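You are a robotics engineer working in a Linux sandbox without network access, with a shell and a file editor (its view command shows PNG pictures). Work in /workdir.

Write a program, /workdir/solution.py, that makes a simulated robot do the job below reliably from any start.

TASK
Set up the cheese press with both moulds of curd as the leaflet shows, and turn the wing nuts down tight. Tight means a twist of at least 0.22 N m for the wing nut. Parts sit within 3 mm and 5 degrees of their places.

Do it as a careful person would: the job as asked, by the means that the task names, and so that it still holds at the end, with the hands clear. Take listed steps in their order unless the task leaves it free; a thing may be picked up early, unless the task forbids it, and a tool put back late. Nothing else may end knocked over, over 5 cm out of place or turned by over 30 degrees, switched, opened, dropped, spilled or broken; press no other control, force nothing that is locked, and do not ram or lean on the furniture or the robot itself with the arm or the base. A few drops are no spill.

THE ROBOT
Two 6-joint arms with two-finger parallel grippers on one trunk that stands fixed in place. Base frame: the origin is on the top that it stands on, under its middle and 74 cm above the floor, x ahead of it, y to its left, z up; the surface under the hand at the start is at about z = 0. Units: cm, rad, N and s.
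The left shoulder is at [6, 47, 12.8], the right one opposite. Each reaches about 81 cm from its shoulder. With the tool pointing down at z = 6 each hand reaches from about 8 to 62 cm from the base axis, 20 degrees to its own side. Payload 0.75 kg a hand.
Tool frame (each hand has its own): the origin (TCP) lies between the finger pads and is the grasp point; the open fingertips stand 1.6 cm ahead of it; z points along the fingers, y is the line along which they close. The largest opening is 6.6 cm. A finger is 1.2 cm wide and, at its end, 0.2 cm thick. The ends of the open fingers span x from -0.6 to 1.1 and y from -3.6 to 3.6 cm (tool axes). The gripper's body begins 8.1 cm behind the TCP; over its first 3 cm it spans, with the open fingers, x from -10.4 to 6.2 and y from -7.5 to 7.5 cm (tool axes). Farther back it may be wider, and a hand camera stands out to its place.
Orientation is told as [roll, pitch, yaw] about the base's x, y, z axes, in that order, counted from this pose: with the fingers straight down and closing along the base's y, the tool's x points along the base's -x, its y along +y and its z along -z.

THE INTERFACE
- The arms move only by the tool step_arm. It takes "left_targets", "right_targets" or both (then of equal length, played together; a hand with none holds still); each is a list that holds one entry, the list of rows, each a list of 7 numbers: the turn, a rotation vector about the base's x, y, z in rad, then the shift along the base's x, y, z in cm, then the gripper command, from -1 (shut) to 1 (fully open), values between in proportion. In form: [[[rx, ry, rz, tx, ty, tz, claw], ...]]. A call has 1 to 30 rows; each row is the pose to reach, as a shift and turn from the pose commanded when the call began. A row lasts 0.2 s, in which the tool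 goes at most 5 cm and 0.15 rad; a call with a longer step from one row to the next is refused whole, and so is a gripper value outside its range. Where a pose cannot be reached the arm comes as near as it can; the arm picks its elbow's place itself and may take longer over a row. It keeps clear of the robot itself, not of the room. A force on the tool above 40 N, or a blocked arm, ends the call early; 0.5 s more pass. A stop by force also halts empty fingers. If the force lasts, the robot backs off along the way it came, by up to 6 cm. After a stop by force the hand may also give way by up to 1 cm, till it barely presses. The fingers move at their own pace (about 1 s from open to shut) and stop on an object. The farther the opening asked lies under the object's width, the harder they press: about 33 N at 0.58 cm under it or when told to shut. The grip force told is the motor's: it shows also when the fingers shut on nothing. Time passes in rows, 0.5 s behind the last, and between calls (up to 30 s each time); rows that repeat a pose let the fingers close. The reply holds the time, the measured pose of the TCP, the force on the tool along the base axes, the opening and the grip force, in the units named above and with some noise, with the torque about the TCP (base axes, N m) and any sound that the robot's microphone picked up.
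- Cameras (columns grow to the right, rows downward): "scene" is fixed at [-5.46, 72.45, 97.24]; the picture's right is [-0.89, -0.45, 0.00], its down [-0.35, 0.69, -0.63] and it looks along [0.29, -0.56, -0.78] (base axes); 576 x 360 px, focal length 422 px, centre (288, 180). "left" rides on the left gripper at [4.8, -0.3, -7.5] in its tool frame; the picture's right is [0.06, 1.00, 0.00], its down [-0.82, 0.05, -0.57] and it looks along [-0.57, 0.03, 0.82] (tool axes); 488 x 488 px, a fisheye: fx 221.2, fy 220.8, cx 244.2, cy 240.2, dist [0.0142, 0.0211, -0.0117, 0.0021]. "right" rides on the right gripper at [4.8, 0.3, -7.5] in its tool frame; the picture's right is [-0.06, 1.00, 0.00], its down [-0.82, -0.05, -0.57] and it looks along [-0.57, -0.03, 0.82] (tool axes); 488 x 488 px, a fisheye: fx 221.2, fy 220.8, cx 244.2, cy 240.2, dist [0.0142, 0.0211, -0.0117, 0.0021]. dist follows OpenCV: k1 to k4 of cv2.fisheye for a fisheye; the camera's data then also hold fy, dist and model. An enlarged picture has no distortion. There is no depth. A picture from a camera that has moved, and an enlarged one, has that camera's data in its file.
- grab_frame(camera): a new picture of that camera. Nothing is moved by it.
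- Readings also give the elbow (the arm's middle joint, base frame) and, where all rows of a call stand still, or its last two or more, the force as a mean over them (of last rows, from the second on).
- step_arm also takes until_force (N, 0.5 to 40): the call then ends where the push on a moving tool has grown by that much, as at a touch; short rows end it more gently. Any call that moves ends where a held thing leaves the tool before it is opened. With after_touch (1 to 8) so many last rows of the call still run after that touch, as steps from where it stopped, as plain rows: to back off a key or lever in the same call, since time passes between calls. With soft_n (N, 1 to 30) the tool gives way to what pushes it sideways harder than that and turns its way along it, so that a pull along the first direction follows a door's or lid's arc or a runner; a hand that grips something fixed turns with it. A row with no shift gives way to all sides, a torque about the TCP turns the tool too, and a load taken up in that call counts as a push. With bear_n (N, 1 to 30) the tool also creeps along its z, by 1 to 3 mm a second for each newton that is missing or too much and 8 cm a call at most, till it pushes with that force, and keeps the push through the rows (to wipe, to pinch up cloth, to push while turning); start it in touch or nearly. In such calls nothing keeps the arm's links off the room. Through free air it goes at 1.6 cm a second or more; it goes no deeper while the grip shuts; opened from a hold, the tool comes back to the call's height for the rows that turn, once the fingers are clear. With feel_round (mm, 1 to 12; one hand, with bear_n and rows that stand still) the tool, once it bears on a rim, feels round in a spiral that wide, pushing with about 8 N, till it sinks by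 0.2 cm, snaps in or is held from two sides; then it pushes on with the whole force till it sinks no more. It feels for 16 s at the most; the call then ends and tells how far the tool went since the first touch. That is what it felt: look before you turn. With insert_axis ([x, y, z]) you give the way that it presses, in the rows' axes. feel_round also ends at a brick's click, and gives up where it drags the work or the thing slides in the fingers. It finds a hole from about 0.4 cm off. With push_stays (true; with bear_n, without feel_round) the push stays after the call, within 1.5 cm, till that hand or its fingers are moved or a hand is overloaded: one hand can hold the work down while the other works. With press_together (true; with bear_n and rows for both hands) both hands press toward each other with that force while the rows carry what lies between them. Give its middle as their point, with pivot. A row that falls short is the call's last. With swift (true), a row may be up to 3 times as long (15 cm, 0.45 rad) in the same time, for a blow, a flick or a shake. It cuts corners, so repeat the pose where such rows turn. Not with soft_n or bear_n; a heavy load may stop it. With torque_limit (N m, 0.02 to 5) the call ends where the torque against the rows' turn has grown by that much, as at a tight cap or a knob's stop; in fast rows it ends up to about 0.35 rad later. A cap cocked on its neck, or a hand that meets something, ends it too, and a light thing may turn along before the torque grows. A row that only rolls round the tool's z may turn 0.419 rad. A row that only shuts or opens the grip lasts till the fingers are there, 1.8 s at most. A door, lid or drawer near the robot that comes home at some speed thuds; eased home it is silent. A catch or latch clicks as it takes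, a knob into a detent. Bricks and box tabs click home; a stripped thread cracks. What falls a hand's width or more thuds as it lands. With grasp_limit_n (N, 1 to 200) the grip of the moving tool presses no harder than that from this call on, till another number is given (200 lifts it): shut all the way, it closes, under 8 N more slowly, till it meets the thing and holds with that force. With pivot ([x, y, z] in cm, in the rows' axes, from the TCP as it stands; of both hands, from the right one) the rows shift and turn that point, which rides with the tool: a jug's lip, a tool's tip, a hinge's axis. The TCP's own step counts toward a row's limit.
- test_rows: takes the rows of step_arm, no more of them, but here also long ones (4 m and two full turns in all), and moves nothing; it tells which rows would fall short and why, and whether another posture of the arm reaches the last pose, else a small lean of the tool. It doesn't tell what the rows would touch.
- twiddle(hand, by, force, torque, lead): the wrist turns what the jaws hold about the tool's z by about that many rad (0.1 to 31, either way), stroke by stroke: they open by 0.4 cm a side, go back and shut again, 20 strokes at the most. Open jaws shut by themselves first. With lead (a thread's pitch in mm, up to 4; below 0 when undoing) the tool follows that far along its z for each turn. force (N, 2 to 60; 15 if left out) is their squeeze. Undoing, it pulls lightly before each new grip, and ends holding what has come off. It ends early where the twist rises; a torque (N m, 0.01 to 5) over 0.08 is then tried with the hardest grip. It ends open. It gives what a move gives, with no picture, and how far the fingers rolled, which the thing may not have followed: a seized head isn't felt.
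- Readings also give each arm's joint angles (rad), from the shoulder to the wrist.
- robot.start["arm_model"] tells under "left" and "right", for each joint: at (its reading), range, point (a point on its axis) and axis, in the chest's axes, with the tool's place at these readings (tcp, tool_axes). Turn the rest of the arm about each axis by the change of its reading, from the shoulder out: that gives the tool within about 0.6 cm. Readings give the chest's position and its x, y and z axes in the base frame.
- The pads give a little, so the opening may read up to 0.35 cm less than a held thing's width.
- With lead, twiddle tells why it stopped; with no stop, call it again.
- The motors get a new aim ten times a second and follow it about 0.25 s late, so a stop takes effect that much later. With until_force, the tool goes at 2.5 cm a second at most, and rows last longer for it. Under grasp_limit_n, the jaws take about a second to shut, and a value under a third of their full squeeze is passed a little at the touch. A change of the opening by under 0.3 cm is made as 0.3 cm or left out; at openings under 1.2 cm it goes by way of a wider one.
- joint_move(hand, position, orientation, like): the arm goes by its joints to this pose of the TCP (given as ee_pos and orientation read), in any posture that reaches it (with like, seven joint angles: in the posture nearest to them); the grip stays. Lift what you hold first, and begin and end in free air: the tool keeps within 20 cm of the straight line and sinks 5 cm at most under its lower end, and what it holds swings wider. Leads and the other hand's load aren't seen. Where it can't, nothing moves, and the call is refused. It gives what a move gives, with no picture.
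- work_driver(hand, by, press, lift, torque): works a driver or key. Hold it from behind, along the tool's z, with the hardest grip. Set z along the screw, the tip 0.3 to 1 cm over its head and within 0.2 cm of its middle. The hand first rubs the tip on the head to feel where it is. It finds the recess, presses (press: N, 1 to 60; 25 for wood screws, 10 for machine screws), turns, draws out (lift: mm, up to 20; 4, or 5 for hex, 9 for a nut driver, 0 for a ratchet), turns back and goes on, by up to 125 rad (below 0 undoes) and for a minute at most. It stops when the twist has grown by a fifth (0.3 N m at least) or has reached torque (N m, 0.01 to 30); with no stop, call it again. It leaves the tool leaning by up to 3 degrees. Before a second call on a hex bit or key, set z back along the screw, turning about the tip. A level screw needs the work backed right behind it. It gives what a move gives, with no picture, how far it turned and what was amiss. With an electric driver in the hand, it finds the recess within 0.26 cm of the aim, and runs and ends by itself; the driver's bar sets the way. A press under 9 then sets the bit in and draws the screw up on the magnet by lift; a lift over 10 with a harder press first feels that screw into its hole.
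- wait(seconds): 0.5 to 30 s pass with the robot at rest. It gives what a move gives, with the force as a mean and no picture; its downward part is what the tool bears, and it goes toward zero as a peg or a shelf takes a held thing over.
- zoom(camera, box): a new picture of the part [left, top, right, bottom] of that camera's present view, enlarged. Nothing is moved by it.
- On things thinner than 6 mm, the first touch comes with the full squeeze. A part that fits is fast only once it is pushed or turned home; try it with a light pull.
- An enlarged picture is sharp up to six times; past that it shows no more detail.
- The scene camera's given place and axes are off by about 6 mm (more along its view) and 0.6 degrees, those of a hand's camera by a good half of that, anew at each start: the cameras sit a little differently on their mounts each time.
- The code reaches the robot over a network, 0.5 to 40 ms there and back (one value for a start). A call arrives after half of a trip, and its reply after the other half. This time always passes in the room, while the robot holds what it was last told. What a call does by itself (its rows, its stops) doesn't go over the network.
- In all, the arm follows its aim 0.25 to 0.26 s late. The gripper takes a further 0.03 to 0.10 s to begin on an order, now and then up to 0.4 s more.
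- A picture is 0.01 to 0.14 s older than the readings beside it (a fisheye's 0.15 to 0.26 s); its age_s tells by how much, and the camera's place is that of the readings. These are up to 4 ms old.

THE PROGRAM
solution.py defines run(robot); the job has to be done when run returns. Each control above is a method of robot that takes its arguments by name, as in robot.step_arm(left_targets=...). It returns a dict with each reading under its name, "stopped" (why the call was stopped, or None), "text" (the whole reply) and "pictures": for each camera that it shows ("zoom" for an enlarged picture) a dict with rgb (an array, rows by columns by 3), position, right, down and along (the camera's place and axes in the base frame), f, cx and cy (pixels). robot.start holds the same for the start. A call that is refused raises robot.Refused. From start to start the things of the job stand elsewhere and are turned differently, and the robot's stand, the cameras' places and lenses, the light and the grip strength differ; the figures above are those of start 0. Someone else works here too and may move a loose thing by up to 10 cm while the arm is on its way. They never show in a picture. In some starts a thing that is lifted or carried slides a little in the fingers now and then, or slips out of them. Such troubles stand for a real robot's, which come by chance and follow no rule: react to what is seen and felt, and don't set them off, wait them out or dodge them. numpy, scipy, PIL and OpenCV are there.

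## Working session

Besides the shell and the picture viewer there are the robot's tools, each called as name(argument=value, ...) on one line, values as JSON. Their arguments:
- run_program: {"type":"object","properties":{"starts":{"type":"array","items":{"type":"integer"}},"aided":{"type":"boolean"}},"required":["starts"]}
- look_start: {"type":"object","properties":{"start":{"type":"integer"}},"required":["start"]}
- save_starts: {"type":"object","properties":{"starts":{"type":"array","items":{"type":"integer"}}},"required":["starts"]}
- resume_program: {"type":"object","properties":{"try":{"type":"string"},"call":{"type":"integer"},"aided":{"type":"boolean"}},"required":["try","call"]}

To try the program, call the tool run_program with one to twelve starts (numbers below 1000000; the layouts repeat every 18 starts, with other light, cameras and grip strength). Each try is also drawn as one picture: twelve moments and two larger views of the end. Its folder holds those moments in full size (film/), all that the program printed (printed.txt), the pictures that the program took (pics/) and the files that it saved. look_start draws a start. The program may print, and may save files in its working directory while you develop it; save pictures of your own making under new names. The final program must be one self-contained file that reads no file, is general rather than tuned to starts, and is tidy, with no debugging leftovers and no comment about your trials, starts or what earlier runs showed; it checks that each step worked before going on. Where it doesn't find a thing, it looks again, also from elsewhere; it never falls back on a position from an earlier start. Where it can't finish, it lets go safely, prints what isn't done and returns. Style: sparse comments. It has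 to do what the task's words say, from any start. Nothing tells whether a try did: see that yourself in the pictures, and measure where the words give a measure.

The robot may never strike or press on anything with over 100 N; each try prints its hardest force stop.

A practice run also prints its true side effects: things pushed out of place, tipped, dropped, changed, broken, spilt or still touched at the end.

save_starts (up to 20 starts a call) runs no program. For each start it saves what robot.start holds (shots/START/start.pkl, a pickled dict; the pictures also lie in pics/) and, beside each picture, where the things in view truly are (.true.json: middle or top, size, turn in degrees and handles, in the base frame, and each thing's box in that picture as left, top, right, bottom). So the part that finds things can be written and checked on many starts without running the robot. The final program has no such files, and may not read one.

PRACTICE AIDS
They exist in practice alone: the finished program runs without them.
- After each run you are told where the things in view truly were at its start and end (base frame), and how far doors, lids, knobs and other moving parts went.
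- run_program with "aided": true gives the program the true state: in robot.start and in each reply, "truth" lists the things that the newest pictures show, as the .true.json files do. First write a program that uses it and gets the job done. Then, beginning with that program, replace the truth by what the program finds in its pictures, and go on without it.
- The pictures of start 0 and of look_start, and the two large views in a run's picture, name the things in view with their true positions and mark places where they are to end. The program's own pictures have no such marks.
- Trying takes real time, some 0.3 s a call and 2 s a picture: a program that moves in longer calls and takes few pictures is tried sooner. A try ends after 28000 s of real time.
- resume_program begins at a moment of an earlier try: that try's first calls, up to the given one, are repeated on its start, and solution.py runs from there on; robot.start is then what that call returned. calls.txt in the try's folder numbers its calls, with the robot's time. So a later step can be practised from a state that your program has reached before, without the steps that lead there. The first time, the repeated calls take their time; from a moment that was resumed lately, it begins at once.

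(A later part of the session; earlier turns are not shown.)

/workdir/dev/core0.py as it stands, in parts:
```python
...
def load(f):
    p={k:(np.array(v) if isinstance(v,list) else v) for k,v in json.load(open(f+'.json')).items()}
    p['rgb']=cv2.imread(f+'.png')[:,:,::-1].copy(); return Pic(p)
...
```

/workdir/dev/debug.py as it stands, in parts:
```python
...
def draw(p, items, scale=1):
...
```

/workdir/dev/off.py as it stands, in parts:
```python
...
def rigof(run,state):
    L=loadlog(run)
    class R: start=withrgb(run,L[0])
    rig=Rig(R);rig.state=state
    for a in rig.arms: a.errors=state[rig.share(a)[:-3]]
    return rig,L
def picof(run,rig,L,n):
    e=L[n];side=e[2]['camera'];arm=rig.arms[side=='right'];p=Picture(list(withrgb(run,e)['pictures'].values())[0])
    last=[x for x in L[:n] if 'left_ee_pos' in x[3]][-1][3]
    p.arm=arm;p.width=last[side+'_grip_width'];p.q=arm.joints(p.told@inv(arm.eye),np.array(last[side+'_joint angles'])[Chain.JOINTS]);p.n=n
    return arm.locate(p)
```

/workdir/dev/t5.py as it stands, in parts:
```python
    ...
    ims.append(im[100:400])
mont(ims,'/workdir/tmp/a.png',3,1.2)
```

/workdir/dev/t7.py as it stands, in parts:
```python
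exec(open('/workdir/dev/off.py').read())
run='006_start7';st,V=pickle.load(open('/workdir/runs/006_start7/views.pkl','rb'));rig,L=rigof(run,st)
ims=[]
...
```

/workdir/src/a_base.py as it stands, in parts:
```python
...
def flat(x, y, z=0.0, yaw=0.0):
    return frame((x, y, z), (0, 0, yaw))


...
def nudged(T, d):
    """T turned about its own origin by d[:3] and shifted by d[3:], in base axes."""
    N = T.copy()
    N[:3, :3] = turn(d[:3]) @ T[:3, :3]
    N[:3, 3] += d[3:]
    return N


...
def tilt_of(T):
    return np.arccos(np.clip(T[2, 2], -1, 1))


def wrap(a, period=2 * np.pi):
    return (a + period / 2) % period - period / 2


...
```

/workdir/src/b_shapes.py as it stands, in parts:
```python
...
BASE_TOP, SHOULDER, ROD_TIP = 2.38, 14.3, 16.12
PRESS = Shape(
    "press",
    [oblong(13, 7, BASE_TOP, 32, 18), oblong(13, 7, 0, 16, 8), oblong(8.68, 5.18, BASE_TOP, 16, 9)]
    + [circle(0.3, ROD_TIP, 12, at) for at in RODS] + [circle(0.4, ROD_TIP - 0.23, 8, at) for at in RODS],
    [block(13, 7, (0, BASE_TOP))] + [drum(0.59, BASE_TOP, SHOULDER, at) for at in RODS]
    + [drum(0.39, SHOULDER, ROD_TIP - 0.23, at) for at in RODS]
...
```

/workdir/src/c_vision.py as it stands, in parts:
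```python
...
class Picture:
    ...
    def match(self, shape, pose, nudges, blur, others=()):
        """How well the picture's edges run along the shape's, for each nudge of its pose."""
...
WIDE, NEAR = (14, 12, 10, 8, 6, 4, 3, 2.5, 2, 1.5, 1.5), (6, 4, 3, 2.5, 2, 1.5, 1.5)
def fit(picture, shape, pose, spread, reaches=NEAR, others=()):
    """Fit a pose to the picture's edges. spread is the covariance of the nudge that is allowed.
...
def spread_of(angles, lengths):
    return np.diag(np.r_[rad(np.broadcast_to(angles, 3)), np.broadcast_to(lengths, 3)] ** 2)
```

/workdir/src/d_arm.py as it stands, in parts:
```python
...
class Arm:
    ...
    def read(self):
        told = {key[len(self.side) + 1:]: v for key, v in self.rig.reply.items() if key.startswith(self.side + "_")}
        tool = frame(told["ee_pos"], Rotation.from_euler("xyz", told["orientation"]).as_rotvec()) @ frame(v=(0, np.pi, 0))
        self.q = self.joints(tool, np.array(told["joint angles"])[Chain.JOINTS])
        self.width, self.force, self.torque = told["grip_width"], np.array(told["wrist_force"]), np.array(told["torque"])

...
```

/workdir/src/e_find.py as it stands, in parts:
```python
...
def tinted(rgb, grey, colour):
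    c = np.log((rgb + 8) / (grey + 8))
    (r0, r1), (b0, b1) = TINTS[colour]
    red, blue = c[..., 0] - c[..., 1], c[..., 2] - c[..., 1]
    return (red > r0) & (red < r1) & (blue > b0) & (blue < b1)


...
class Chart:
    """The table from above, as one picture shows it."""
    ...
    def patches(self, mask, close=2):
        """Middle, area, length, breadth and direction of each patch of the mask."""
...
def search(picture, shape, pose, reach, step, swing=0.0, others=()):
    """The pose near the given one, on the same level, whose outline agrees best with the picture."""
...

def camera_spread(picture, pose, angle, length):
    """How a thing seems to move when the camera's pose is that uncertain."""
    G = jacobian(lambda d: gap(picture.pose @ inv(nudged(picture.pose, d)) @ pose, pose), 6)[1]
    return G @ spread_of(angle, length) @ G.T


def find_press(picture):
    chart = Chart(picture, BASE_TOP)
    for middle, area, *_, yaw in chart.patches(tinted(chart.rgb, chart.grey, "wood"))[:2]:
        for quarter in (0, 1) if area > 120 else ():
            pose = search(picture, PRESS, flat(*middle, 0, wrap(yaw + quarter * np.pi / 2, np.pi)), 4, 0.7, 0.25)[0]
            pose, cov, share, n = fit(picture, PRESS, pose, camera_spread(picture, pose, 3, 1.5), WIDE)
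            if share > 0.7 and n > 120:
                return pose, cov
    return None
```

```bash
cd /workdir && cat mont.py && ls runs && cat > dev/t8.py <<'E'
exec(open('/workdir/dev/off.py').read())
run='006_start7'
state,views=pickle.load(open(f'runs/{run}/views.pkl','rb'))[:2] if 0 else (np.zeros(37),None)
rig,L=rigof(run,np.zeros(37))
ims=[]
for n in (10,12,126):
    p=picof(run,rig,L,n)
    ch=Chart(p,BASE_TOP)
    m=tinted(ch.rgb,ch.grey,'wood')
    print(n,[(np.round(a[0],1),round(a[1]),round(a[2],1),round(a[3],1),round(a[4],2)) for a in ch.patches(m)[:2]])
    it=[]
    for middle, area, *_, yaw in ch.patches(m)[:1]:
        for quarter in (0,1):
            pose,s = search(p, PRESS, flat(*middle, 0, wrap(yaw + quarter * np.pi / 2, np.pi)), 4, 0.7, 0.25)
            T, cov, share, k = fit(p, PRESS, pose, camera_spread(p, pose, 3, 1.5), WIDE)
            print(s,share,k,pose[:3,3],T[:3,3])
            if quarter==0: it=[(PRESS,pose),(PRESS,T)]
    ims.append(draw(p,it,1.3))
cv2.imwrite('tmp/a.png',np.hstack(ims))
E
python dev/t8.py
```

```text
import sys, cv2, numpy as np
def mont(files,out,cols=2,scale=1.0):
    ims=[cv2.imread(f) if isinstance(f,str) else f for f in files]
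    ims=[cv2.resize(i,None,fx=scale,fy=scale,interpolation=cv2.INTER_CUBIC if scale>1 else cv2.INTER_AREA) for i in ims]
    h=max(i.shape[0] for i in ims); w=max(i.shape[1] for i in ims)
    rows=(len(ims)+cols-1)//cols
    M=np.zeros((rows*h,cols*w,3),np.uint8)
    for k,i in enumerate(ims):
        M[k//cols*h:k//cols*h+i.shape[0],k%cols*w:k%cols*w+i.shape[1]]=i
        if isinstance(files[k],str): cv2.putText(M,files[k].split('/')[-1][:-4],(k%cols*w+3,k//cols*h+14),0,0.45,(0,255,255),1)
    cv2.imwrite(out,M)
if __name__=='__main__':
    mont(sys.argv[4:],sys.argv[1],int(sys.argv[2]),float(sys.argv[3]))
002_start0
003_start7
004_start25
004_start43
004_start7
005_start4
005_start61
005_start7
006_start7
10 [(array([27. , -4.2]), 324, np.float64(28.2), np.float64(14.0), np.float64(1.57)), (array([ 42.6, -28.2]), 71, np.float64(15.8), np.float64(4.8), np.float64(1.57))]
0.5123351700584384 0.5220883534136547 249 [27.2  -5.43  0.  ] [26.66 -5.42  0.28]
0.1084204328522788 0.26540284360189575 211 [30.7  -2.63  0.  ] [31.76 -2.42  0.68]
12 [(array([27.1, -5.8]), 272, np.float64(25.2), np.float64(13.8), np.float64(1.57)), (array([45.7,  0.5]), 9, np.float64(8.4), np.float64(3.2), np.float64(1.53))]
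0.5900397643202344 0.6368421052631579 190 [27.33 -5.59  0.  ] [26.84 -5.44 -0.23]
0.18668548536556318 0.23383084577114427 201 [23.12 -9.09  0.  ] [22.35 -9.21  0.49]
126 [(array([26.5, -4.6]), 307, np.float64(27.5), np.float64(13.5), np.float64(1.57)), (array([ 40. , -23.7]), 58, np.float64(15.9), np.float64(4.2), np.float64(1.52))]
0.4619351553763771 0.6341463414634146 246 [26.7  -1.57  0.  ] [26.26 -2.39 -0.51]
0.11432241347372644 0.29931972789115646 147 [27.4  -2.27  0.  ] [27.74 -2.14  0.55]
```

View /workdir/tmp/a.png

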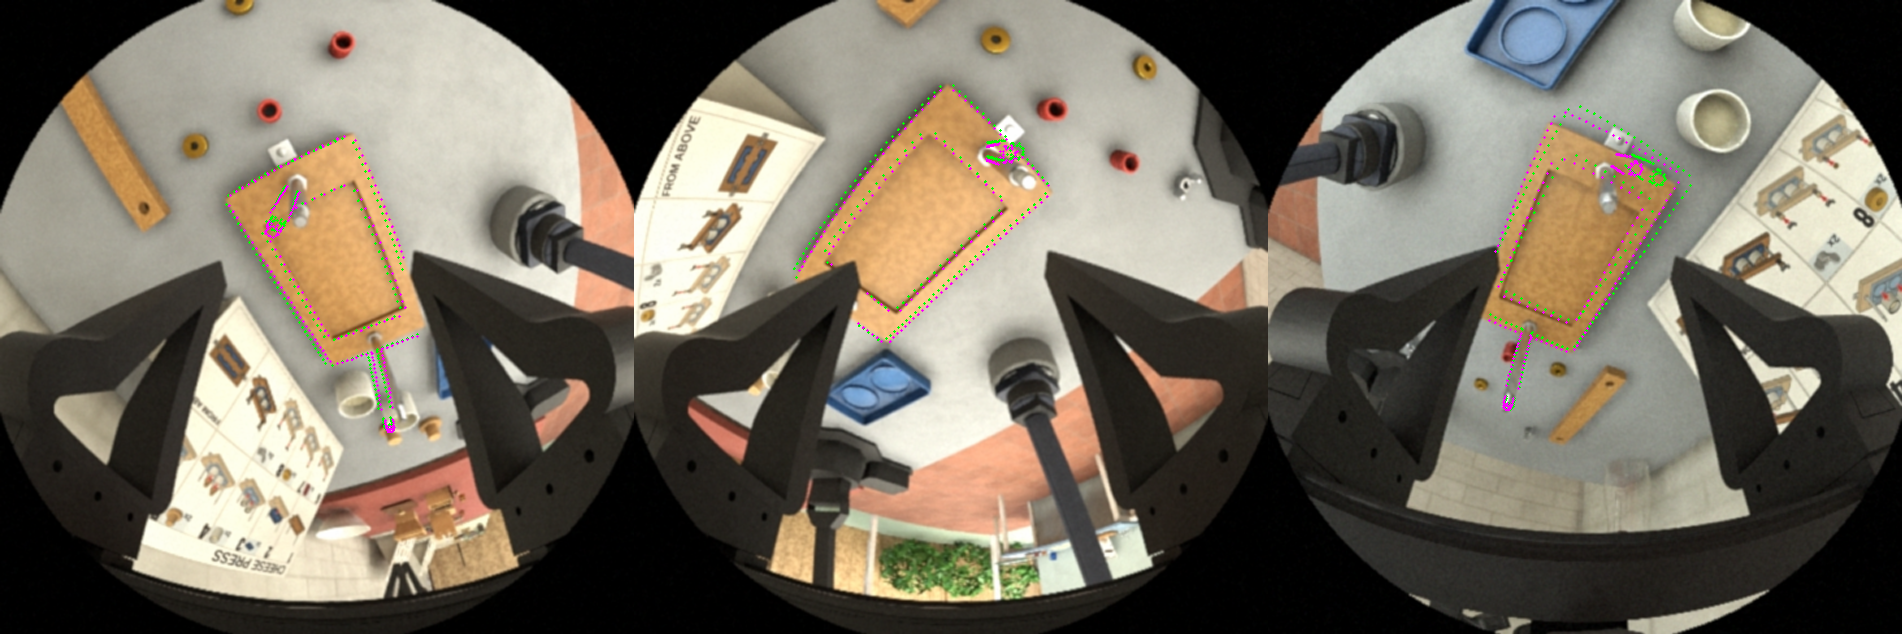

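```bash
cd /workdir && python - <<'E'
s=open('src/e_find.py').read()
s=s.replace('''def camera_spread(''','''def home_in(picture, shape, pose, spread, blurs=(6, 4, 3, 2), others=()):
    """Like search, but for all six freedoms: narrows a cloud of poses down to those that agree best."""
    random, mean = np.random.default_rng(0), np.zeros(6)
    for blur in blurs:
        nudges = random.multivariate_normal(mean, spread, 1500)
        best = nudges[np.argsort(-picture.match(shape, pose, nudges, blur, others))[:25]]
        mean, spread = best.mean(0), np.cov(best.T) + 0.1 * spread
    return nudged(pose, mean)


def camera_spread(''')
s=s.replace('''            pose, cov, share, n = fit(picture, PRESS, pose, camera_spread(picture, pose, 3, 1.5), WIDE)
''','''            pose = home_in(picture, PRESS, pose, spread_of((4, 4, 1.5), (0.5, 0.5, 1)))
            pose, cov, share, n = fit(picture, PRESS, pose, camera_spread(picture, pose, 3, 1.5), WIDE)
''')
open('src/e_find.py','w').write(s)
E
cat > dev/t8.py <<'E'
exec(open('/workdir/dev/off.py').read())
run='006_start7'
rig,L=rigof(run,np.zeros(37))
import time
for e in L[1:]:
    if e[1]!='grab_frame': continue
    n=e[0]
    p=picof(run,rig,L,n);t=time.time()
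    f=find_press(p)
    if f is None: print(n,None); continue
    T,cov,share,k=fit(p,PRESS,f[0],camera_spread(p,f[0],1,1))
    print(n,round(share,2),k,T[:3,3],np.degrees(tilt_of(T)).round(1),round(time.time()-t,2))
E
python dev/t8.py
```

```text
10 0.83 250 [26.8  -5.47 -0.1 ] 3.9 0.52
12 0.94 189 [26.93 -5.38  0.01] 4.3 0.48
14 0.87 255 [26.62 -5.03  0.17] 3.8 0.45
16 0.96 139 [26.41 -5.07  0.24] 4.4 0.45
18 0.91 246 [26.41 -6.1  -0.71] 4.3 0.48
20 0.9 156 [26.42 -5.19  0.24] 3.7 0.43
22 0.86 265 [26.93 -5.75 -0.42] 3.8 0.47
126 0.88 251 [26.38 -3.56 -0.95] 3.0 0.42
128 0.93 189 [26.34 -3.59 -0.7 ] 3.0 0.47
130 0.92 243 [26.48 -3.5  -0.64] 3.0 0.41
132 0.94 173 [26.28 -3.75 -0.38] 2.9 0.42
134 0.92 263 [25.93 -3.38 -1.41] 3.0 0.46
136 0.95 158 [26.61 -4.24 -0.54] 2.4 0.41
138 0.89 238 [26.5  -3.24 -1.11] 2.8 0.4
```

```bash
cd /workdir && cat src/*.py dev/debug.py dev/c2.py > solution.py && python -c "import ast;ast.parse(open('solution.py').read())"
```

```text
(no output)
```

run_program(starts=[108,109,110,111,112,113,114,115,116])

```text
start 108: the program ran to its end; ended at 108 s after 69 calls; force stops 0; side effects: none; picture: runs/007_start108/film.png
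truly, at the start (base frame, cm): whey pan middle [8.5, 16.8, 1.2], turned -119.0 degrees; press bar middle [39.6, -27.9, 1.0], turned -117.0 degrees; cheese mould middle [40.9, 9.5, 2.6], turned -82.0 degrees; follower middle [32.0, 40.7, 2.0], turned -88.0 degrees; press spring middle [15.0, -23.0, 1.5], turned -104.0 degrees; spring collar middle [7.4, -18.5, 0.5], turned -107.0 degrees; cheese mould middle [26.7, 29.3, 2.6], turned -77.0 degrees; follower middle [21.6, 46.3, 2.0], turned -92.0 degrees; press spring middle [24.3, -23.1, 1.5], turned -100.0 degrees; spring collar middle [25.7, -32.0, 0.5], turned -130.0 degrees; wing nut middle [14.4, -35.8, 1.3], turned -85.0 degrees; wing nut middle [20.9, -42.4, 1.3], turned -88.0 degrees; leaflet middle [50.7, 38.3, 13.3], turned -96.0 degrees; water jug middle [63.0, -50.0, 10.5], turned -75.0 degrees
truly, at the end (base frame, cm): whey pan middle [8.5, 16.8, 1.2], turned -119.0 degrees; press bar middle [39.6, -27.9, 1.0], turned -117.0 degrees; cheese mould middle [40.9, 9.5, 2.6], turned -82.0 degrees; follower middle [32.0, 40.7, 2.0], turned -88.0 degrees; press spring middle [15.0, -23.0, 1.5], turned -104.0 degrees; spring collar middle [7.4, -18.5, 0.5], turned -107.0 degrees; cheese mould middle [26.7, 29.3, 2.6], turned -77.0 degrees; follower middle [21.6, 46.3, 2.0], turned -92.0 degrees; press spring middle [24.3, -23.1, 1.5], turned -100.0 degrees; spring collar middle [25.7, -32.0, 0.5], turned -130.0 degrees; wing nut middle [14.4, -35.8, 1.3], turned -85.0 degrees; wing nut middle [20.9, -42.4, 1.3], turned -88.0 degrees; leaflet middle [50.7, 38.3, 13.3], turned -96.0 degrees

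start 109: the program ran to its end; ended at 109 s after 69 calls; force stops 0; side effects: none; picture: runs/007_start109/film.png
truly, at the start (base frame, cm): whey pan middle [21.5, 34.7, 1.2], turned -99.0 degrees; press bar middle [49.8, -10.4, 1.0], turned -114.0 degrees; cheese mould middle [36.6, 30.7, 2.6], turned -59.0 degrees; follower middle [35.8, 48.9, 2.0], turned -103.0 degrees; press spring middle [19.6, -5.5, 1.5], turned -84.0 degrees; spring collar middle [15.6, -14.9, 0.5], turned -77.0 degrees; cheese mould middle [39.7, 40.3, 2.6], turned -62.0 degrees; follower middle [23.6, 49.1, 2.0], turned -98.0 degrees; press spring middle [17.8, 0.7, 1.5], turned -89.0 degrees; spring collar middle [24.7, -18.8, 0.5], turned -103.0 degrees; wing nut middle [14.1, -29.2, 1.3], turned -72.0 degrees; wing nut middle [17.8, -22.3, 1.3], turned -71.0 degrees; leaflet middle [55.8, 48.0, 13.3], turned -92.0 degrees
truly, at the end (base frame, cm): whey pan middle [21.5, 34.7, 1.2], turned -99.0 degrees; press bar middle [49.8, -10.4, 1.0], turned -114.0 degrees; cheese mould middle [36.6, 30.7, 2.6], turned -59.0 degrees; follower middle [35.8, 48.9, 2.0], turned -103.0 degrees; press spring middle [19.6, -5.5, 1.5], turned -84.0 degrees; spring collar middle [15.6, -14.9, 0.5], turned -77.0 degrees; cheese mould middle [39.7, 40.3, 2.6], turned -62.0 degrees; follower middle [23.6, 49.1, 2.0], turned -98.0 degrees; press spring middle [17.8, 0.7, 1.5], turned -89.0 degrees; spring collar middle [24.7, -18.8, 0.5], turned -103.0 degrees; wing nut middle [14.1, -29.2, 1.3], turned -72.0 degrees; wing nut middle [17.8, -22.3, 1.3], turned -71.0 degrees; leaflet middle [55.8, 48.0, 13.3], turned -92.0 degrees

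start 110: the program ran to its end; ended at 109 s after 69 calls; force stops 0; side effects: none; picture: runs/007_start110/film.png
truly, at the start (base frame, cm): whey pan middle [17.1, 27.6, 1.2], turned -116.0 degrees; press bar middle [39.3, -34.5, 1.0], turned -99.0 degrees; cheese mould middle [44.0, 10.8, 2.6], turned -103.0 degrees; follower middle [45.3, 38.1, 2.0], turned -64.0 degrees; press spring middle [19.0, -12.1, 1.5], turned -76.0 degrees; spring collar middle [20.8, -26.8, 0.5], turned -108.0 degrees; cheese mould middle [45.0, 27.4, 2.6], turned -101.0 degrees; follower middle [36.6, 43.3, 2.0], turned -69.0 degrees; press spring middle [25.9, -17.1, 1.5], turned -70.0 degrees; spring collar middle [26.8, -28.3, 0.5], turned -64.0 degrees; wing nut middle [13.4, -36.3, 1.3], turned -89.0 degrees; wing nut middle [31.0, -39.9, 1.3], turned -69.0 degrees; leaflet middle [62.4, 16.9, 13.3], turned -93.0 degrees; water jug middle [68.0, -50.0, 10.5], turned -75.0 degrees
truly, at the end (base frame, cm): whey pan middle [17.1, 27.6, 1.2], turned -116.0 degrees; press bar middle [39.3, -34.5, 1.0], turned -99.0 degrees; cheese mould middle [44.0, 10.8, 2.6], turned -103.0 degrees; follower middle [45.3, 38.1, 2.0], turned -64.0 degrees; press spring middle [19.0, -12.1, 1.5], turned -76.0 degrees; spring collar middle [20.8, -26.8, 0.5], turned -108.0 degrees; cheese mould middle [45.0, 27.4, 2.6], turned -101.0 degrees; follower middle [36.6, 43.3, 2.0], turned -69.0 degrees; press spring middle [25.9, -17.1, 1.5], turned -70.0 degrees; spring collar middle [26.8, -28.3, 0.5], turned -64.0 degrees; wing nut middle [13.4, -36.3, 1.3], turned -89.0 degrees; wing nut middle [31.0, -39.9, 1.3], turned -69.0 degrees

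start 111: the program ran to its end; ended at 110 s after 69 calls; force stops 0; side effects: none; picture: runs/007_start111/film.png
truly, at the start (base frame, cm): whey pan middle [12.7, 18.2, 1.2], turned -124.0 degrees; press bar middle [36.9, -30.2, 1.0], turned -118.0 degrees; cheese mould middle [34.8, 18.0, 2.6], turned -89.0 degrees; follower middle [26.0, 32.6, 2.0], turned -93.0 degrees; press spring middle [18.6, -24.4, 1.5], turned -95.0 degrees; spring collar middle [19.1, -28.9, 0.5], turned -81.0 degrees; cheese mould middle [26.7, 22.1, 2.6], turned -107.0 degrees; follower middle [34.7, 31.5, 2.0], turned -54.0 degrees; press spring middle [23.5, -22.1, 1.5], turned -70.0 degrees; spring collar middle [23.7, -29.6, 0.5], turned -83.0 degrees; wing nut middle [4.9, -32.8, 1.3], turned -60.0 degrees; wing nut middle [20.6, -41.7, 1.3], turned -66.0 degrees; leaflet middle [54.8, 31.1, 13.3], turned -94.0 degrees; water jug middle [63.0, -50.0, 10.5], turned -75.0 degrees
truly, at the end (base frame, cm): whey pan middle [12.7, 18.2, 1.2], turned -124.0 degrees; press bar middle [36.9, -30.2, 1.0], turned -118.0 degrees; cheese mould middle [34.8, 18.0, 2.6], turned -89.0 degrees; follower middle [26.0, 32.6, 2.0], turned -93.0 degrees; press spring middle [18.6, -24.4, 1.5], turned -95.0 degrees; spring collar middle [19.1, -28.9, 0.5], turned -81.0 degrees; cheese mould middle [26.7, 22.1, 2.6], turned -107.0 degrees; follower middle [34.7, 31.5, 2.0], turned -54.0 degrees; press spring middle [23.5, -22.1, 1.5], turned -70.0 degrees; spring collar middle [23.7, -29.6, 0.5], turned -83.0 degrees; wing nut middle [4.9, -32.8, 1.3], turned -60.0 degrees; wing nut middle [20.6, -41.7, 1.3], turned -66.0 degrees; leaflet middle [54.8, 31.1, 13.3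], turned -94.0 degrees

start 112: the program ran to its end; ended at 110 s after 69 calls; force stops 0; side effects: none; picture: runs/007_start112/film.png
truly, at the start (base frame, cm): whey pan middle [21.4, 22.6, 1.2], turned -84.0 degrees; press bar middle [36.4, -33.2, 1.0], turned -79.0 degrees; cheese mould middle [32.2, 16.1, 2.6], turned -91.0 degrees; follower middle [31.8, 33.9, 2.0], turned -83.0 degrees; press spring middle [8.9, -22.1, 1.5], turned -69.0 degrees; spring collar middle [18.2, -32.3, 0.5], turned -71.0 degrees; cheese mould middle [32.0, 25.0, 2.6], turned -90.0 degrees; follower middle [21.8, 39.2, 2.0], turned -93.0 degrees; press spring middle [21.0, -25.2, 1.5], turned -120.0 degrees; spring collar middle [29.1, -31.4, 0.5], turned -79.0 degrees; wing nut middle [9.3, -30.9, 1.3], turned -76.0 degrees; wing nut middle [23.2, -43.4, 1.3], turned -76.0 degrees; leaflet middle [48.4, 31.5, 13.3], turned -96.0 degrees; water jug middle [63.0, -55.0, 10.5], turned -75.0 degrees
truly, at the end (base frame, cm): whey pan middle [21.4, 22.6, 1.2], turned -84.0 degrees; press bar middle [36.4, -33.2, 1.0], turned -79.0 degrees; cheese mould middle [32.2, 16.1, 2.6], turned -91.0 degrees; follower middle [31.8, 33.9, 2.0], turned -83.0 degrees; press spring middle [8.9, -22.1, 1.5], turned -69.0 degrees; spring collar middle [18.2, -32.3, 0.5], turned -71.0 degrees; cheese mould middle [32.0, 25.0, 2.6], turned -90.0 degrees; follower middle [21.8, 39.2, 2.0], turned -93.0 degrees; press spring middle [21.0, -25.2, 1.5], turned -120.0 degrees; spring collar middle [29.1, -31.4, 0.5], turned -79.0 degrees; wing nut middle [9.3, -30.9, 1.3], turned -76.0 degrees; wing nut middle [23.2, -43.4, 1.3], turned -76.0 degrees; leaflet middle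 [48.4, 31.5, 13.3], turned -96.0 degrees

start 113: the program ran to its end; ended at 111 s after 69 calls; force stops 0; side effects: none; picture: runs/007_start113/film.png
truly, at the start (base frame, cm): whey pan middle [15.1, 19.6, 1.2], turned -52.0 degrees; press bar middle [41.0, -23.7, 1.0], turned -102.0 degrees; cheese mould middle [36.3, 22.1, 2.6], turned -92.0 degrees; follower middle [35.6, 43.0, 2.0], turned -95.0 degrees; press spring middle [19.6, -24.7, 1.5], turned -122.0 degrees; spring collar middle [26.9, -33.6, 0.5], turned -71.0 degrees; cheese mould middle [33.4, 31.4, 2.6], turned -89.0 degrees; follower middle [27.2, 39.6, 2.0], turned -62.0 degrees; press spring middle [24.4, -23.2, 1.5], turned -72.0 degrees; spring collar middle [30.6, -27.4, 0.5], turned -116.0 degrees; wing nut middle [20.9, -41.8, 1.3], turned -110.0 degrees; wing nut middle [34.2, -42.6, 1.3], turned -74.0 degrees; leaflet middle [58.8, 30.2, 13.3], turned -106.0 degrees; water jug middle [68.0, -50.0, 10.5], turned -75.0 degrees
truly, at the end (base frame, cm): whey pan middle [15.1, 19.6, 1.2], turned -52.0 degrees; press bar middle [41.0, -23.7, 1.0], turned -102.0 degrees; cheese mould middle [36.3, 22.1, 2.6], turned -92.0 degrees; follower middle [35.6, 43.0, 2.0], turned -95.0 degrees; press spring middle [19.6, -24.7, 1.5], turned -122.0 degrees; spring collar middle [26.9, -33.6, 0.5], turned -71.0 degrees; cheese mould middle [33.4, 31.4, 2.6], turned -89.0 degrees; follower middle [27.2, 39.6, 2.0], turned -62.0 degrees; press spring middle [24.4, -23.2, 1.5], turned -72.0 degrees; spring collar middle [30.6, -27.4, 0.5], turned -116.0 degrees; wing nut middle [20.9, -41.8, 1.3], turned -110.0 degrees; wing nut middle [34.2, -42.6, 1.3], turned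 -74.0 degrees; leaflet middle [58.8, 30.2, 13.3], turned -106.0 degrees

start 114: the program ran to its end; ended at 110 s after 69 calls; force stops 0; side effects: none; picture: runs/007_start114/film.png
truly, at the start (base frame, cm): whey pan middle [16.2, 25.2, 1.2], turned -111.0 degrees; press bar middle [46.3, -26.9, 1.0], turned -111.0 degrees; cheese mould middle [42.9, 15.9, 2.6], turned -99.0 degrees; follower middle [34.7, 38.6, 2.0], turned -80.0 degrees; press spring middle [11.6, -13.0, 1.5], turned -94.0 degrees; spring collar middle [10.7, -23.9, 0.5], turned -77.0 degrees; cheese mould middle [33.9, 24.5, 2.6], turned -84.0 degrees; follower middle [28.6, 47.0, 2.0], turned -114.0 degrees; press spring middle [17.6, -15.0, 1.5], turned -56.0 degrees; spring collar middle [17.7, -29.8, 0.5], turned -116.0 degrees; wing nut middle [18.9, -36.8, 1.3], turned -109.0 degrees; wing nut middle [26.1, -41.5, 1.3], turned -87.0 degrees; leaflet middle [63.4, 26.5, 13.3], turned -90.0 degrees; water jug middle [68.0, -50.0, 10.5], turned -75.0 degrees
truly, at the end (base frame, cm): whey pan middle [16.2, 25.2, 1.2], turned -111.0 degrees; press bar middle [46.3, -26.9, 1.0], turned -111.0 degrees; cheese mould middle [42.9, 15.9, 2.6], turned -99.0 degrees; follower middle [34.7, 38.6, 2.0], turned -80.0 degrees; press spring middle [11.6, -13.0, 1.5], turned -94.0 degrees; spring collar middle [10.7, -23.9, 0.5], turned -77.0 degrees; cheese mould middle [33.9, 24.5, 2.6], turned -84.0 degrees; follower middle [28.6, 47.0, 2.0], turned -114.0 degrees; press spring middle [17.6, -15.0, 1.5], turned -56.0 degrees; spring collar middle [17.7, -29.8, 0.5], turned -116.0 degrees; wing nut middle [18.9, -36.8, 1.3], turned -109.0 degrees; wing nut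 middle [26.1, -41.5, 1.3], turned -87.0 degrees

start 115: the program ran to its end; ended at 108 s after 69 calls; force stops 0; side effects: none; picture: runs/007_start115/film.png
truly, at the start (base frame, cm): whey pan middle [12.8, 19.7, 1.2], turned -97.0 degrees; press bar middle [40.4, -33.0, 1.0], turned -90.0 degrees; cheese mould middle [31.5, 15.5, 2.6], turned -113.0 degrees; follower middle [29.7, 33.1, 2.0], turned -93.0 degrees; press spring middle [15.1, -26.5, 1.5], turned -66.0 degrees; spring collar middle [21.2, -35.6, 0.5], turned -96.0 degrees; cheese mould middle [26.4, 24.8, 2.6], turned -71.0 degrees; follower middle [21.9, 38.0, 2.0], turned -72.0 degrees; press spring middle [24.0, -23.4, 1.5], turned -84.0 degrees; spring collar middle [32.2, -24.4, 0.5], turned -123.0 degrees; wing nut middle [7.2, -32.6, 1.3], turned -87.0 degrees; wing nut middle [34.0, -46.6, 1.3], turned -94.0 degrees; leaflet middle [49.0, 13.3, 13.3], turned -94.0 degrees; water jug middle [63.0, -55.0, 10.5], turned -75.0 degrees
truly, at the end (base frame, cm): whey pan middle [12.8, 19.7, 1.2], turned -97.0 degrees; press bar middle [40.4, -33.0, 1.0], turned -90.0 degrees; cheese mould middle [31.5, 15.5, 2.6], turned -113.0 degrees; follower middle [29.7, 33.1, 2.0], turned -93.0 degrees; press spring middle [15.1, -26.5, 1.5], turned -66.0 degrees; spring collar middle [21.2, -35.6, 0.5], turned -96.0 degrees; cheese mould middle [26.4, 24.8, 2.6], turned -71.0 degrees; follower middle [21.9, 38.0, 2.0], turned -72.0 degrees; press spring middle [24.0, -23.4, 1.5], turned -84.0 degrees; spring collar middle [32.2, -24.4, 0.5], turned -123.0 degrees; wing nut middle [7.2, -32.6, 1.3], turned -87.0 degrees; wing nut middle [34.0, -46.6, 1.3], turned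 -94.0 degrees

start 116: the program ran to its end; ended at 108 s after 69 calls; force stops 0; side effects: none; picture: runs/007_start116/film.png
truly, at the start (base frame, cm): whey pan middle [9.0, 25.9, 1.2], turned -116.0 degrees; press bar middle [31.2, -32.0, 1.0], turned -69.0 degrees; cheese mould middle [25.6, 20.0, 2.6], turned -79.0 degrees; follower middle [30.3, 38.5, 2.0], turned -116.0 degrees; press spring middle [2.6, -14.7, 1.5], turned -123.0 degrees; spring collar middle [6.7, -22.7, 0.5], turned -120.0 degrees; cheese mould middle [29.3, 29.1, 2.6], turned -113.0 degrees; follower middle [22.3, 43.8, 2.0], turned -87.0 degrees; press spring middle [29.9, -15.6, 1.5], turned -55.0 degrees; spring collar middle [15.2, -29.1, 0.5], turned -100.0 degrees; wing nut middle [4.9, -33.4, 1.3], turned -71.0 degrees; wing nut middle [18.3, -36.4, 1.3], turned -74.0 degrees; leaflet middle [47.9, 35.5, 13.3], turned -88.0 degrees; water jug middle [58.0, -50.0, 10.5], turned -75.0 degrees
truly, at the end (base frame, cm): whey pan middle [9.0, 25.9, 1.2], turned -116.0 degrees; press bar middle [31.2, -32.0, 1.0], turned -69.0 degrees; cheese mould middle [25.6, 20.0, 2.6], turned -79.0 degrees; follower middle [30.3, 38.5, 2.0], turned -116.0 degrees; press spring middle [2.6, -14.7, 1.5], turned -123.0 degrees; spring collar middle [6.7, -22.7, 0.5], turned -120.0 degrees; cheese mould middle [29.3, 29.1, 2.6], turned -113.0 degrees; follower middle [22.3, 43.8, 2.0], turned -87.0 degrees; press spring middle [29.9, -15.6, 1.5], turned -55.0 degrees; spring collar middle [15.2, -29.1, 0.5], turned -100.0 degrees; wing nut middle [4.9, -33.4, 1.3], turned -71.0 degrees; wing nut middle [18.3, -36.4, 1.3], turned -74.0 degrees; leaflet middle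 [47.9, 35.5, 13.3], turned -88.0 degrees; water jug middle [58.0, -50.0, 10.5], turned -75.0 degrees
```

run_program(starts=[117,118,119,120,121,122,123,124,125])

```text
start 117: the program ran to its end; ended at 110 s after 69 calls; force stops 0; side effects: none; picture: runs/008_start117/film.png
truly, at the start (base frame, cm): whey pan middle [7.5, 19.4, 1.2], turned -87.0 degrees; press bar middle [35.5, -25.9, 1.0], turned -95.0 degrees; cheese mould middle [28.7, 21.1, 2.6], turned -118.0 degrees; follower middle [31.9, 36.3, 2.0], turned -67.0 degrees; press spring middle [19.2, -20.6, 1.5], turned -84.0 degrees; spring collar middle [17.0, -29.7, 0.5], turned -88.0 degrees; cheese mould middle [22.0, 32.2, 2.6], turned -61.0 degrees; follower middle [29.9, 45.5, 2.0], turned -102.0 degrees; press spring middle [23.0, -25.3, 1.5], turned -95.0 degrees; spring collar middle [12.0, -24.6, 0.5], turned -59.0 degrees; wing nut middle [12.5, -31.7, 1.3], turned -101.0 degrees; wing nut middle [23.1, -36.7, 1.3], turned -45.0 degrees; leaflet middle [52.0, 23.9, 13.3], turned -82.0 degrees; water jug middle [63.0, -50.0, 10.5], turned -75.0 degrees
truly, at the end (base frame, cm): whey pan middle [7.5, 19.4, 1.2], turned -87.0 degrees; press bar middle [35.5, -25.9, 1.0], turned -95.0 degrees; cheese mould middle [28.7, 21.1, 2.6], turned -118.0 degrees; follower middle [31.9, 36.3, 2.0], turned -67.0 degrees; press spring middle [19.2, -20.6, 1.5], turned -84.0 degrees; spring collar middle [17.0, -29.7, 0.5], turned -88.0 degrees; cheese mould middle [22.0, 32.2, 2.6], turned -61.0 degrees; follower middle [29.9, 45.5, 2.0], turned -102.0 degrees; press spring middle [23.0, -25.3, 1.5], turned -95.0 degrees; spring collar middle [12.0, -24.6, 0.5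], turned -59.0 degrees; wing nut middle [12.5, -31.7, 1.3], turned -101.0 degrees; wing nut middle [23.1, -36.7, 1.3], turned -45.0 degrees; leaflet middle [52.0, 23.9, 13.3], turned -82.0 degrees

start 118: the program ran to its end; ended at 110 s after 69 calls; force stops 0; side effects: none; picture: runs/008_start118/film.png
truly, at the start (base frame, cm): whey pan middle [9.1, 22.4, 1.2], turned -110.0 degrees; press bar middle [38.9, -16.5, 1.0], turned -117.0 degrees; cheese mould middle [23.7, 19.5, 2.6], turned -123.0 degrees; follower middle [27.8, 42.1, 2.0], turned -68.0 degrees; press spring middle [13.9, -23.7, 1.5], turned -51.0 degrees; spring collar middle [25.4, -27.5, 0.5], turned -75.0 degrees; cheese mould middle [30.2, 29.5, 2.6], turned -64.0 degrees; follower middle [16.6, 37.9, 2.0], turned -97.0 degrees; press spring middle [26.0, -19.4, 1.5], turned -88.0 degrees; spring collar middle [18.0, -28.6, 0.5], turned -70.0 degrees; wing nut middle [8.6, -31.9, 1.3], turned -101.0 degrees; wing nut middle [17.8, -39.0, 1.3], turned -115.0 degrees; leaflet middle [50.0, 36.9, 13.3], turned -97.0 degrees; water jug middle [58.0, -50.0, 10.5], turned -75.0 degrees
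truly, at the end (base frame, cm): whey pan middle [9.1, 22.4, 1.2], turned -110.0 degrees; press bar middle [38.9, -16.5, 1.0], turned -117.0 degrees; cheese mould middle [23.7, 19.5, 2.6], turned -123.0 degrees; follower middle [27.8, 42.1, 2.0], turned -68.0 degrees; press spring middle [13.9, -23.7, 1.5], turned -51.0 degrees; spring collar middle [25.4, -27.5, 0.5], turned -75.0 degrees; cheese mould middle [30.2, 29.5, 2.6], turned -64.0 degrees; follower middle [16.6, 37.9, 2.0], turned -97.0 degrees; press spring middle [26.0, -19.4, 1.5], turned -88.0 degrees; spring collar middle [18.0, -28.6, 0.5], turned -70.0 degrees; wing nut middle [8.6, -31.9, 1.3], turned -101.0 degrees; wing nut middle [17.8, -39.0, 1.3], turned -115.0 degrees; leaflet middle [50.0, 36.9, 13.3], turned -97.0 degrees; water jug middle [58.0, -50.0, 10.5], turned -75.0 degrees

start 119: the program ran to its end; ended at 109 s after 69 calls; force stops 0; side effects: none; picture: runs/008_start119/film.png
truly, at the start (base frame, cm): whey pan middle [15.2, 26.2, 1.2], turned -123.0 degrees; press bar middle [47.0, -21.6, 1.0], turned -118.0 degrees; cheese mould middle [37.3, 31.7, 2.6], turned -96.0 degrees; follower middle [37.5, 52.4, 2.0], turned -99.0 degrees; press spring middle [34.1, -15.9, 1.5], turned -103.0 degrees; spring collar middle [12.4, -7.9, 0.5], turned -118.0 degrees; cheese mould middle [36.2, 41.5, 2.6], turned -99.0 degrees; follower middle [26.6, 50.0, 2.0], turned -99.0 degrees; press spring middle [23.5, -8.1, 1.5], turned -58.0 degrees; spring collar middle [28.4, -18.5, 0.5], turned -81.0 degrees; wing nut middle [22.9, -25.0, 1.3], turned -60.0 degrees; wing nut middle [18.6, -16.2, 1.3], turned -68.0 degrees; leaflet middle [54.7, 50.9,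 13.3], turned -95.0 degrees
truly, at the end (base frame, cm): whey pan middle [15.2, 26.2, 1.2], turned -123.0 degrees; press bar middle [47.0, -21.6, 1.0], turned -118.0 degrees; cheese mould middle [37.3, 31.7, 2.6], turned -96.0 degrees; follower middle [37.5, 52.4, 2.0], turned -99.0 degrees; press spring middle [34.1, -15.9, 1.5], turned -103.0 degrees; spring collar middle [12.4, -7.9, 0.5], turned -118.0 degrees; cheese mould middle [36.2, 41.5, 2.6], turned -99.0 degrees; follower middle [26.6, 50.0, 2.0], turned -99.0 degrees; press spring middle [23.5, -8.1, 1.5], turned -58.0 degrees; spring collar middle [28.4, -18.5, 0.5], turned -81.0 degrees; wing nut middle [22.9, -25.0, 1.3], turned -60.0 degrees; wing nut middle [18.6, -16.2, 1.3], turned -68.0 degrees; leaflet middle [54.7, 50.9, 13.3], turned -95.0 degrees

start 120: the program ran to its end; ended at 110 s after 69 calls; force stops 0; side effects: none; picture: runs/008_start120/film.png
truly, at the start (base frame, cm): whey pan middle [18.3, 20.4, 1.2], turned -122.0 degrees; press bar middle [40.9, -29.3, 1.0], turned -94.0 degrees; cheese mould middle [35.4, 21.3, 2.6], turned -68.0 degrees; follower middle [36.7, 39.9, 2.0], turned -98.0 degrees; press spring middle [11.8, -14.0, 1.5], turned -70.0 degrees; spring collar middle [11.5, -20.3, 0.5], turned -72.0 degrees; cheese mould middle [36.2, 31.6, 2.6], turned -99.0 degrees; follower middle [20.7, 39.6, 2.0], turned -60.0 degrees; press spring middle [23.4, -22.9, 1.5], turned -63.0 degrees; spring collar middle [22.7, -27.6, 0.5], turned -81.0 degrees; wing nut middle [10.1, -32.8, 1.3], turned -100.0 degrees; wing nut middle [24.7, -37.2, 1.3], turned -56.0 degrees; leaflet middle [56.7, 19.7, 13.3], turned -91.0 degrees; water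 jug middle [68.0, -50.0, 10.5], turned -75.0 degrees
truly, at the end (base frame, cm): whey pan middle [18.3, 20.4, 1.2], turned -122.0 degrees; press bar middle [40.9, -29.3, 1.0], turned -94.0 degrees; cheese mould middle [35.4, 21.3, 2.6], turned -68.0 degrees; follower middle [36.7, 39.9, 2.0], turned -98.0 degrees; press spring middle [11.8, -14.0, 1.5], turned -70.0 degrees; spring collar middle [11.5, -20.3, 0.5], turned -72.0 degrees; cheese mould middle [36.2, 31.6, 2.6], turned -99.0 degrees; follower middle [20.7, 39.6, 2.0], turned -60.0 degrees; press spring middle [23.4, -22.9, 1.5], turned -63.0 degrees; spring collar middle [22.7, -27.6, 0.5], turned -81.0 degrees; wing nut middle [10.1, -32.8, 1.3], turned -100.0 degrees; wing nut middle [24.7, -37.2, 1.3], turned -56.0 degrees

start 121: the program ran to its end; ended at 12 s after 10 calls; force stops 0; side effects: none; picture: runs/008_start121/film.png
truly, at the start (base frame, cm): whey pan middle [7.4, 17.6, 1.2], turned -77.0 degrees; press bar middle [36.7, -33.1, 1.0], turned -93.0 degrees; cheese mould middle [27.9, 14.5, 2.6], turned -103.0 degrees; follower middle [26.9, 36.1, 2.0], turned -111.0 degrees; press spring middle [8.4, -21.2, 1.5], turned -62.0 degrees; spring collar middle [16.4, -31.1, 0.5], turned -91.0 degrees; cheese mould middle [30.6, 23.2, 2.6], turned -99.0 degrees; follower middle [13.1, 32.1, 2.0], turned -68.0 degrees; press spring middle [25.4, -25.4, 1.5], turned -116.0 degrees; spring collar middle [26.7, -31.5, 0.5], turned -110.0 degrees; wing nut middle [2.2, -34.6, 1.3], turned -47.0 degrees; wing nut middle [30.7, -42.2, 1.3], turned -82.0 degrees; leaflet middle [47.3, 22.6, 13.3], turned -90.0 degrees; water jug middle [58.0, -55.0, 10.5],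 turned -75.0 degrees
truly, at the end (base frame, cm): whey pan middle [7.4, 17.6, 1.2], turned -77.0 degrees; press bar middle [36.7, -33.1, 1.0], turned -93.0 degrees; cheese mould middle [27.9, 14.5, 2.6], turned -103.0 degrees; follower middle [26.9, 36.1, 2.0], turned -111.0 degrees; press spring middle [8.4, -21.2, 1.5], turned -62.0 degrees; spring collar middle [16.4, -31.1, 0.5], turned -91.0 degrees; cheese mould middle [30.6, 23.2, 2.6], turned -99.0 degrees; follower middle [13.1, 32.1, 2.0], turned -68.0 degrees; press spring middle [25.4, -25.4, 1.5], turned -116.0 degrees; spring collar middle [26.7, -31.5, 0.5], turned -110.0 degrees; wing nut middle [2.2, -34.6, 1.3], turned -47.0 degrees; wing nut middle [30.7, -42.2, 1.3], turned -82.0 degrees; leaflet middle [47.3, 22.6, 13.3], turned -90.0 degrees

start 122: the program ran to its end; ended at 109 s after 69 calls; force stops 0; side effects: none; picture: runs/008_start122/film.png
truly, at the start (base frame, cm): whey pan middle [7.1, 21.9, 1.2], turned -89.0 degrees; press bar middle [35.8, -25.9, 1.0], turned -115.0 degrees; cheese mould middle [31.7, 23.8, 2.6], turned -81.0 degrees; follower middle [31.7, 47.5, 2.0], turned -87.0 degrees; press spring middle [9.4, -2.5, 1.5], turned -121.0 degrees; spring collar middle [20.8, -27.2, 0.5], turned -120.0 degrees; cheese mould middle [22.0, 29.5, 2.6], turned -62.0 degrees; follower middle [21.8, 38.3, 2.0], turned -111.0 degrees; press spring middle [14.0, -10.5, 1.5], turned -59.0 degrees; spring collar middle [14.1, -20.3, 0.5], turned -81.0 degrees; wing nut middle [9.2, -30.1, 1.3], turned -111.0 degrees; wing nut middle [18.4, -33.6, 1.3], turned -73.0 degrees; leaflet middle [47.7, 39.3, 13.3], turned -88.0 degrees; water jug middle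 [63.0, -45.0, 10.5], turned -75.0 degrees
truly, at the end (base frame, cm): whey pan middle [7.1, 21.9, 1.2], turned -89.0 degrees; press bar middle [35.8, -25.9, 1.0], turned -115.0 degrees; cheese mould middle [31.7, 23.8, 2.6], turned -81.0 degrees; follower middle [31.7, 47.5, 2.0], turned -87.0 degrees; press spring middle [9.4, -2.5, 1.5], turned -121.0 degrees; spring collar middle [20.8, -27.2, 0.5], turned -120.0 degrees; cheese mould middle [22.0, 29.5, 2.6], turned -62.0 degrees; follower middle [21.8, 38.3, 2.0], turned -111.0 degrees; press spring middle [14.0, -10.5, 1.5], turned -59.0 degrees; spring collar middle [14.1, -20.3, 0.5], turned -81.0 degrees; wing nut middle [9.2, -30.1, 1.3], turned -111.0 degrees; wing nut middle [18.4, -33.6, 1.3], turned -73.0 degrees; leaflet middle [47.7, 39.3, 13.3], turned -88.0 degrees

start 123: the program ran to its end; ended at 108 s after 69 calls; force stops 0; side effects: none; picture: runs/008_start123/film.png
truly, at the start (base frame, cm): whey pan middle [24.9, 38.4, 1.2], turned -87.0 degrees; press bar middle [46.5, -9.2, 1.0], turned -114.0 degrees; cheese mould middle [36.8, 28.5, 2.6], turned -118.0 degrees; follower middle [39.0, 52.6, 2.0], turned -95.0 degrees; press spring middle [18.7, -0.7, 1.5], turned -107.0 degrees; spring collar middle [12.1, -8.2, 0.5], turned -81.0 degrees; cheese mould middle [38.0, 40.7, 2.6], turned -100.0 degrees; follower middle [27.1, 54.7, 2.0], turned -99.0 degrees; press spring middle [32.5, -12.5, 1.5], turned -58.0 degrees; spring collar middle [18.9, -7.8, 0.5], turned -58.0 degrees; wing nut middle [20.2, -30.8, 1.3], turned -67.0 degrees; wing nut middle [25.0, -30.6, 1.3], turned -97.0 degrees; leaflet middle [56.1, 28.1, 13.3], turned -98.0 degrees
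truly, at the end (base frame, cm): whey pan middle [24.9, 38.4, 1.2], turned -87.0 degrees; press bar middle [46.5, -9.2, 1.0], turned -114.0 degrees; cheese mould middle [36.8, 28.5, 2.6], turned -118.0 degrees; follower middle [39.0, 52.6, 2.0], turned -95.0 degrees; press spring middle [18.7, -0.7, 1.5], turned -107.0 degrees; spring collar middle [12.1, -8.2, 0.5], turned -81.0 degrees; cheese mould middle [38.0, 40.7, 2.6], turned -100.0 degrees; follower middle [27.1, 54.7, 2.0], turned -99.0 degrees; press spring middle [32.5, -12.5, 1.5], turned -58.0 degrees; spring collar middle [18.9, -7.8, 0.5], turned -58.0 degrees; wing nut middle [20.2, -30.8, 1.3], turned -67.0 degrees; wing nut middle [25.0, -30.6, 1.3], turned -97.0 degrees; leaflet middle [56.1, 28.1, 13.3], turned -98.0 degrees

start 124: the program ran to its end; ended at 109 s after 69 calls; force stops 0; side effects: none; picture: runs/008_start124/film.png
truly, at the start (base frame, cm): whey pan middle [12.6, 18.3, 1.2], turned -77.0 degrees; press bar middle [33.6, -33.1, 1.0], turned -102.0 degrees; cheese mould middle [36.0, 9.0, 2.6], turned -51.0 degrees; follower middle [33.5, 35.9, 2.0], turned -51.0 degrees; press spring middle [20.9, -24.5, 1.5], turned -58.0 degrees; spring collar middle [13.3, -26.9, 0.5], turned -95.0 degrees; cheese mould middle [39.8, 27.1, 2.6], turned -79.0 degrees; follower middle [25.0, 39.4, 2.0], turned -106.0 degrees; press spring middle [21.9, -28.7, 1.5], turned -88.0 degrees; spring collar middle [15.5, -21.4, 0.5], turned -117.0 degrees; wing nut middle [20.9, -40.2, 1.3], turned -78.0 degrees; wing nut middle [13.4, -34.0, 1.3], turned -84.0 degrees; leaflet middle [57.8, 26.5, 13.3], turned -90.0 degrees; water jug middle [63.0, -55.0, 10.5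], turned -75.0 degrees
truly, at the end (base frame, cm): whey pan middle [12.6, 18.3, 1.2], turned -77.0 degrees; press bar middle [33.6, -33.1, 1.0], turned -102.0 degrees; cheese mould middle [36.0, 9.0, 2.6], turned -51.0 degrees; follower middle [33.5, 35.9, 2.0], turned -51.0 degrees; press spring middle [20.9, -24.5, 1.5], turned -58.0 degrees; spring collar middle [13.3, -26.9, 0.5], turned -95.0 degrees; cheese mould middle [39.8, 27.1, 2.6], turned -79.0 degrees; follower middle [25.0, 39.4, 2.0], turned -106.0 degrees; press spring middle [21.9, -28.7, 1.5], turned -88.0 degrees; spring collar middle [15.5, -21.4, 0.5], turned -117.0 degrees; wing nut middle [20.9, -40.2, 1.3], turned -78.0 degrees; wing nut middle [13.4, -34.0, 1.3], turned -84.0 degrees

start 125: the program ran to its end; ended at 110 s after 69 calls; force stops 0; side effects: none; picture: runs/008_start125/film.png
truly, at the start (base frame, cm): whey pan middle [8.4, 22.5, 1.2], turned -89.0 degrees; press bar middle [33.1, -25.0, 1.0], turned -77.0 degrees; cheese mould middle [27.3, 26.1, 2.6], turned -82.0 degrees; follower middle [32.3, 47.3, 2.0], turned -109.0 degrees; press spring middle [21.2, -14.6, 1.5], turned -80.0 degrees; spring collar middle [7.5, -13.0, 0.5], turned -108.0 degrees; cheese mould middle [29.5, 34.0, 2.6], turned -88.0 degrees; follower middle [21.5, 46.8, 2.0], turned -77.0 degrees; press spring middle [35.8, -7.9, 1.5], turned -53.0 degrees; spring collar middle [23.6, -21.5, 0.5], turned -53.0 degrees; wing nut middle [6.5, -26.7, 1.3], turned -55.0 degrees; wing nut middle [17.3, -32.3, 1.3], turned -102.0 degrees; leaflet middle [52.0, 41.6, 13.3], turned -102.0 degrees; water jug middle [63.0, -45.0, 10.5], turned -75.0 degrees
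truly, at the end (base frame, cm): whey pan middle [8.4, 22.5, 1.2], turned -89.0 degrees; press bar middle [33.1, -25.0, 1.0], turned -77.0 degrees; cheese mould middle [27.3, 26.1, 2.6], turned -82.0 degrees; follower middle [32.3, 47.3, 2.0], turned -109.0 degrees; press spring middle [21.2, -14.6, 1.5], turned -80.0 degrees; spring collar middle [7.5, -13.0, 0.5], turned -108.0 degrees; cheese mould middle [29.5, 34.0, 2.6], turned -88.0 degrees; follower middle [21.5, 46.8, 2.0], turned -77.0 degrees; press spring middle [35.8, -7.9, 1.5], turned -53.0 degrees; spring collar middle [23.6, -21.5, 0.5], turned -53.0 degrees; wing nut middle [6.5, -26.7, 1.3], turned -55.0 degrees; wing nut middle [17.3, -32.3, 1.3], turned -102.0 degrees; leaflet middle [52.0, 41.6, 13.3], turned -102.0 degrees
```

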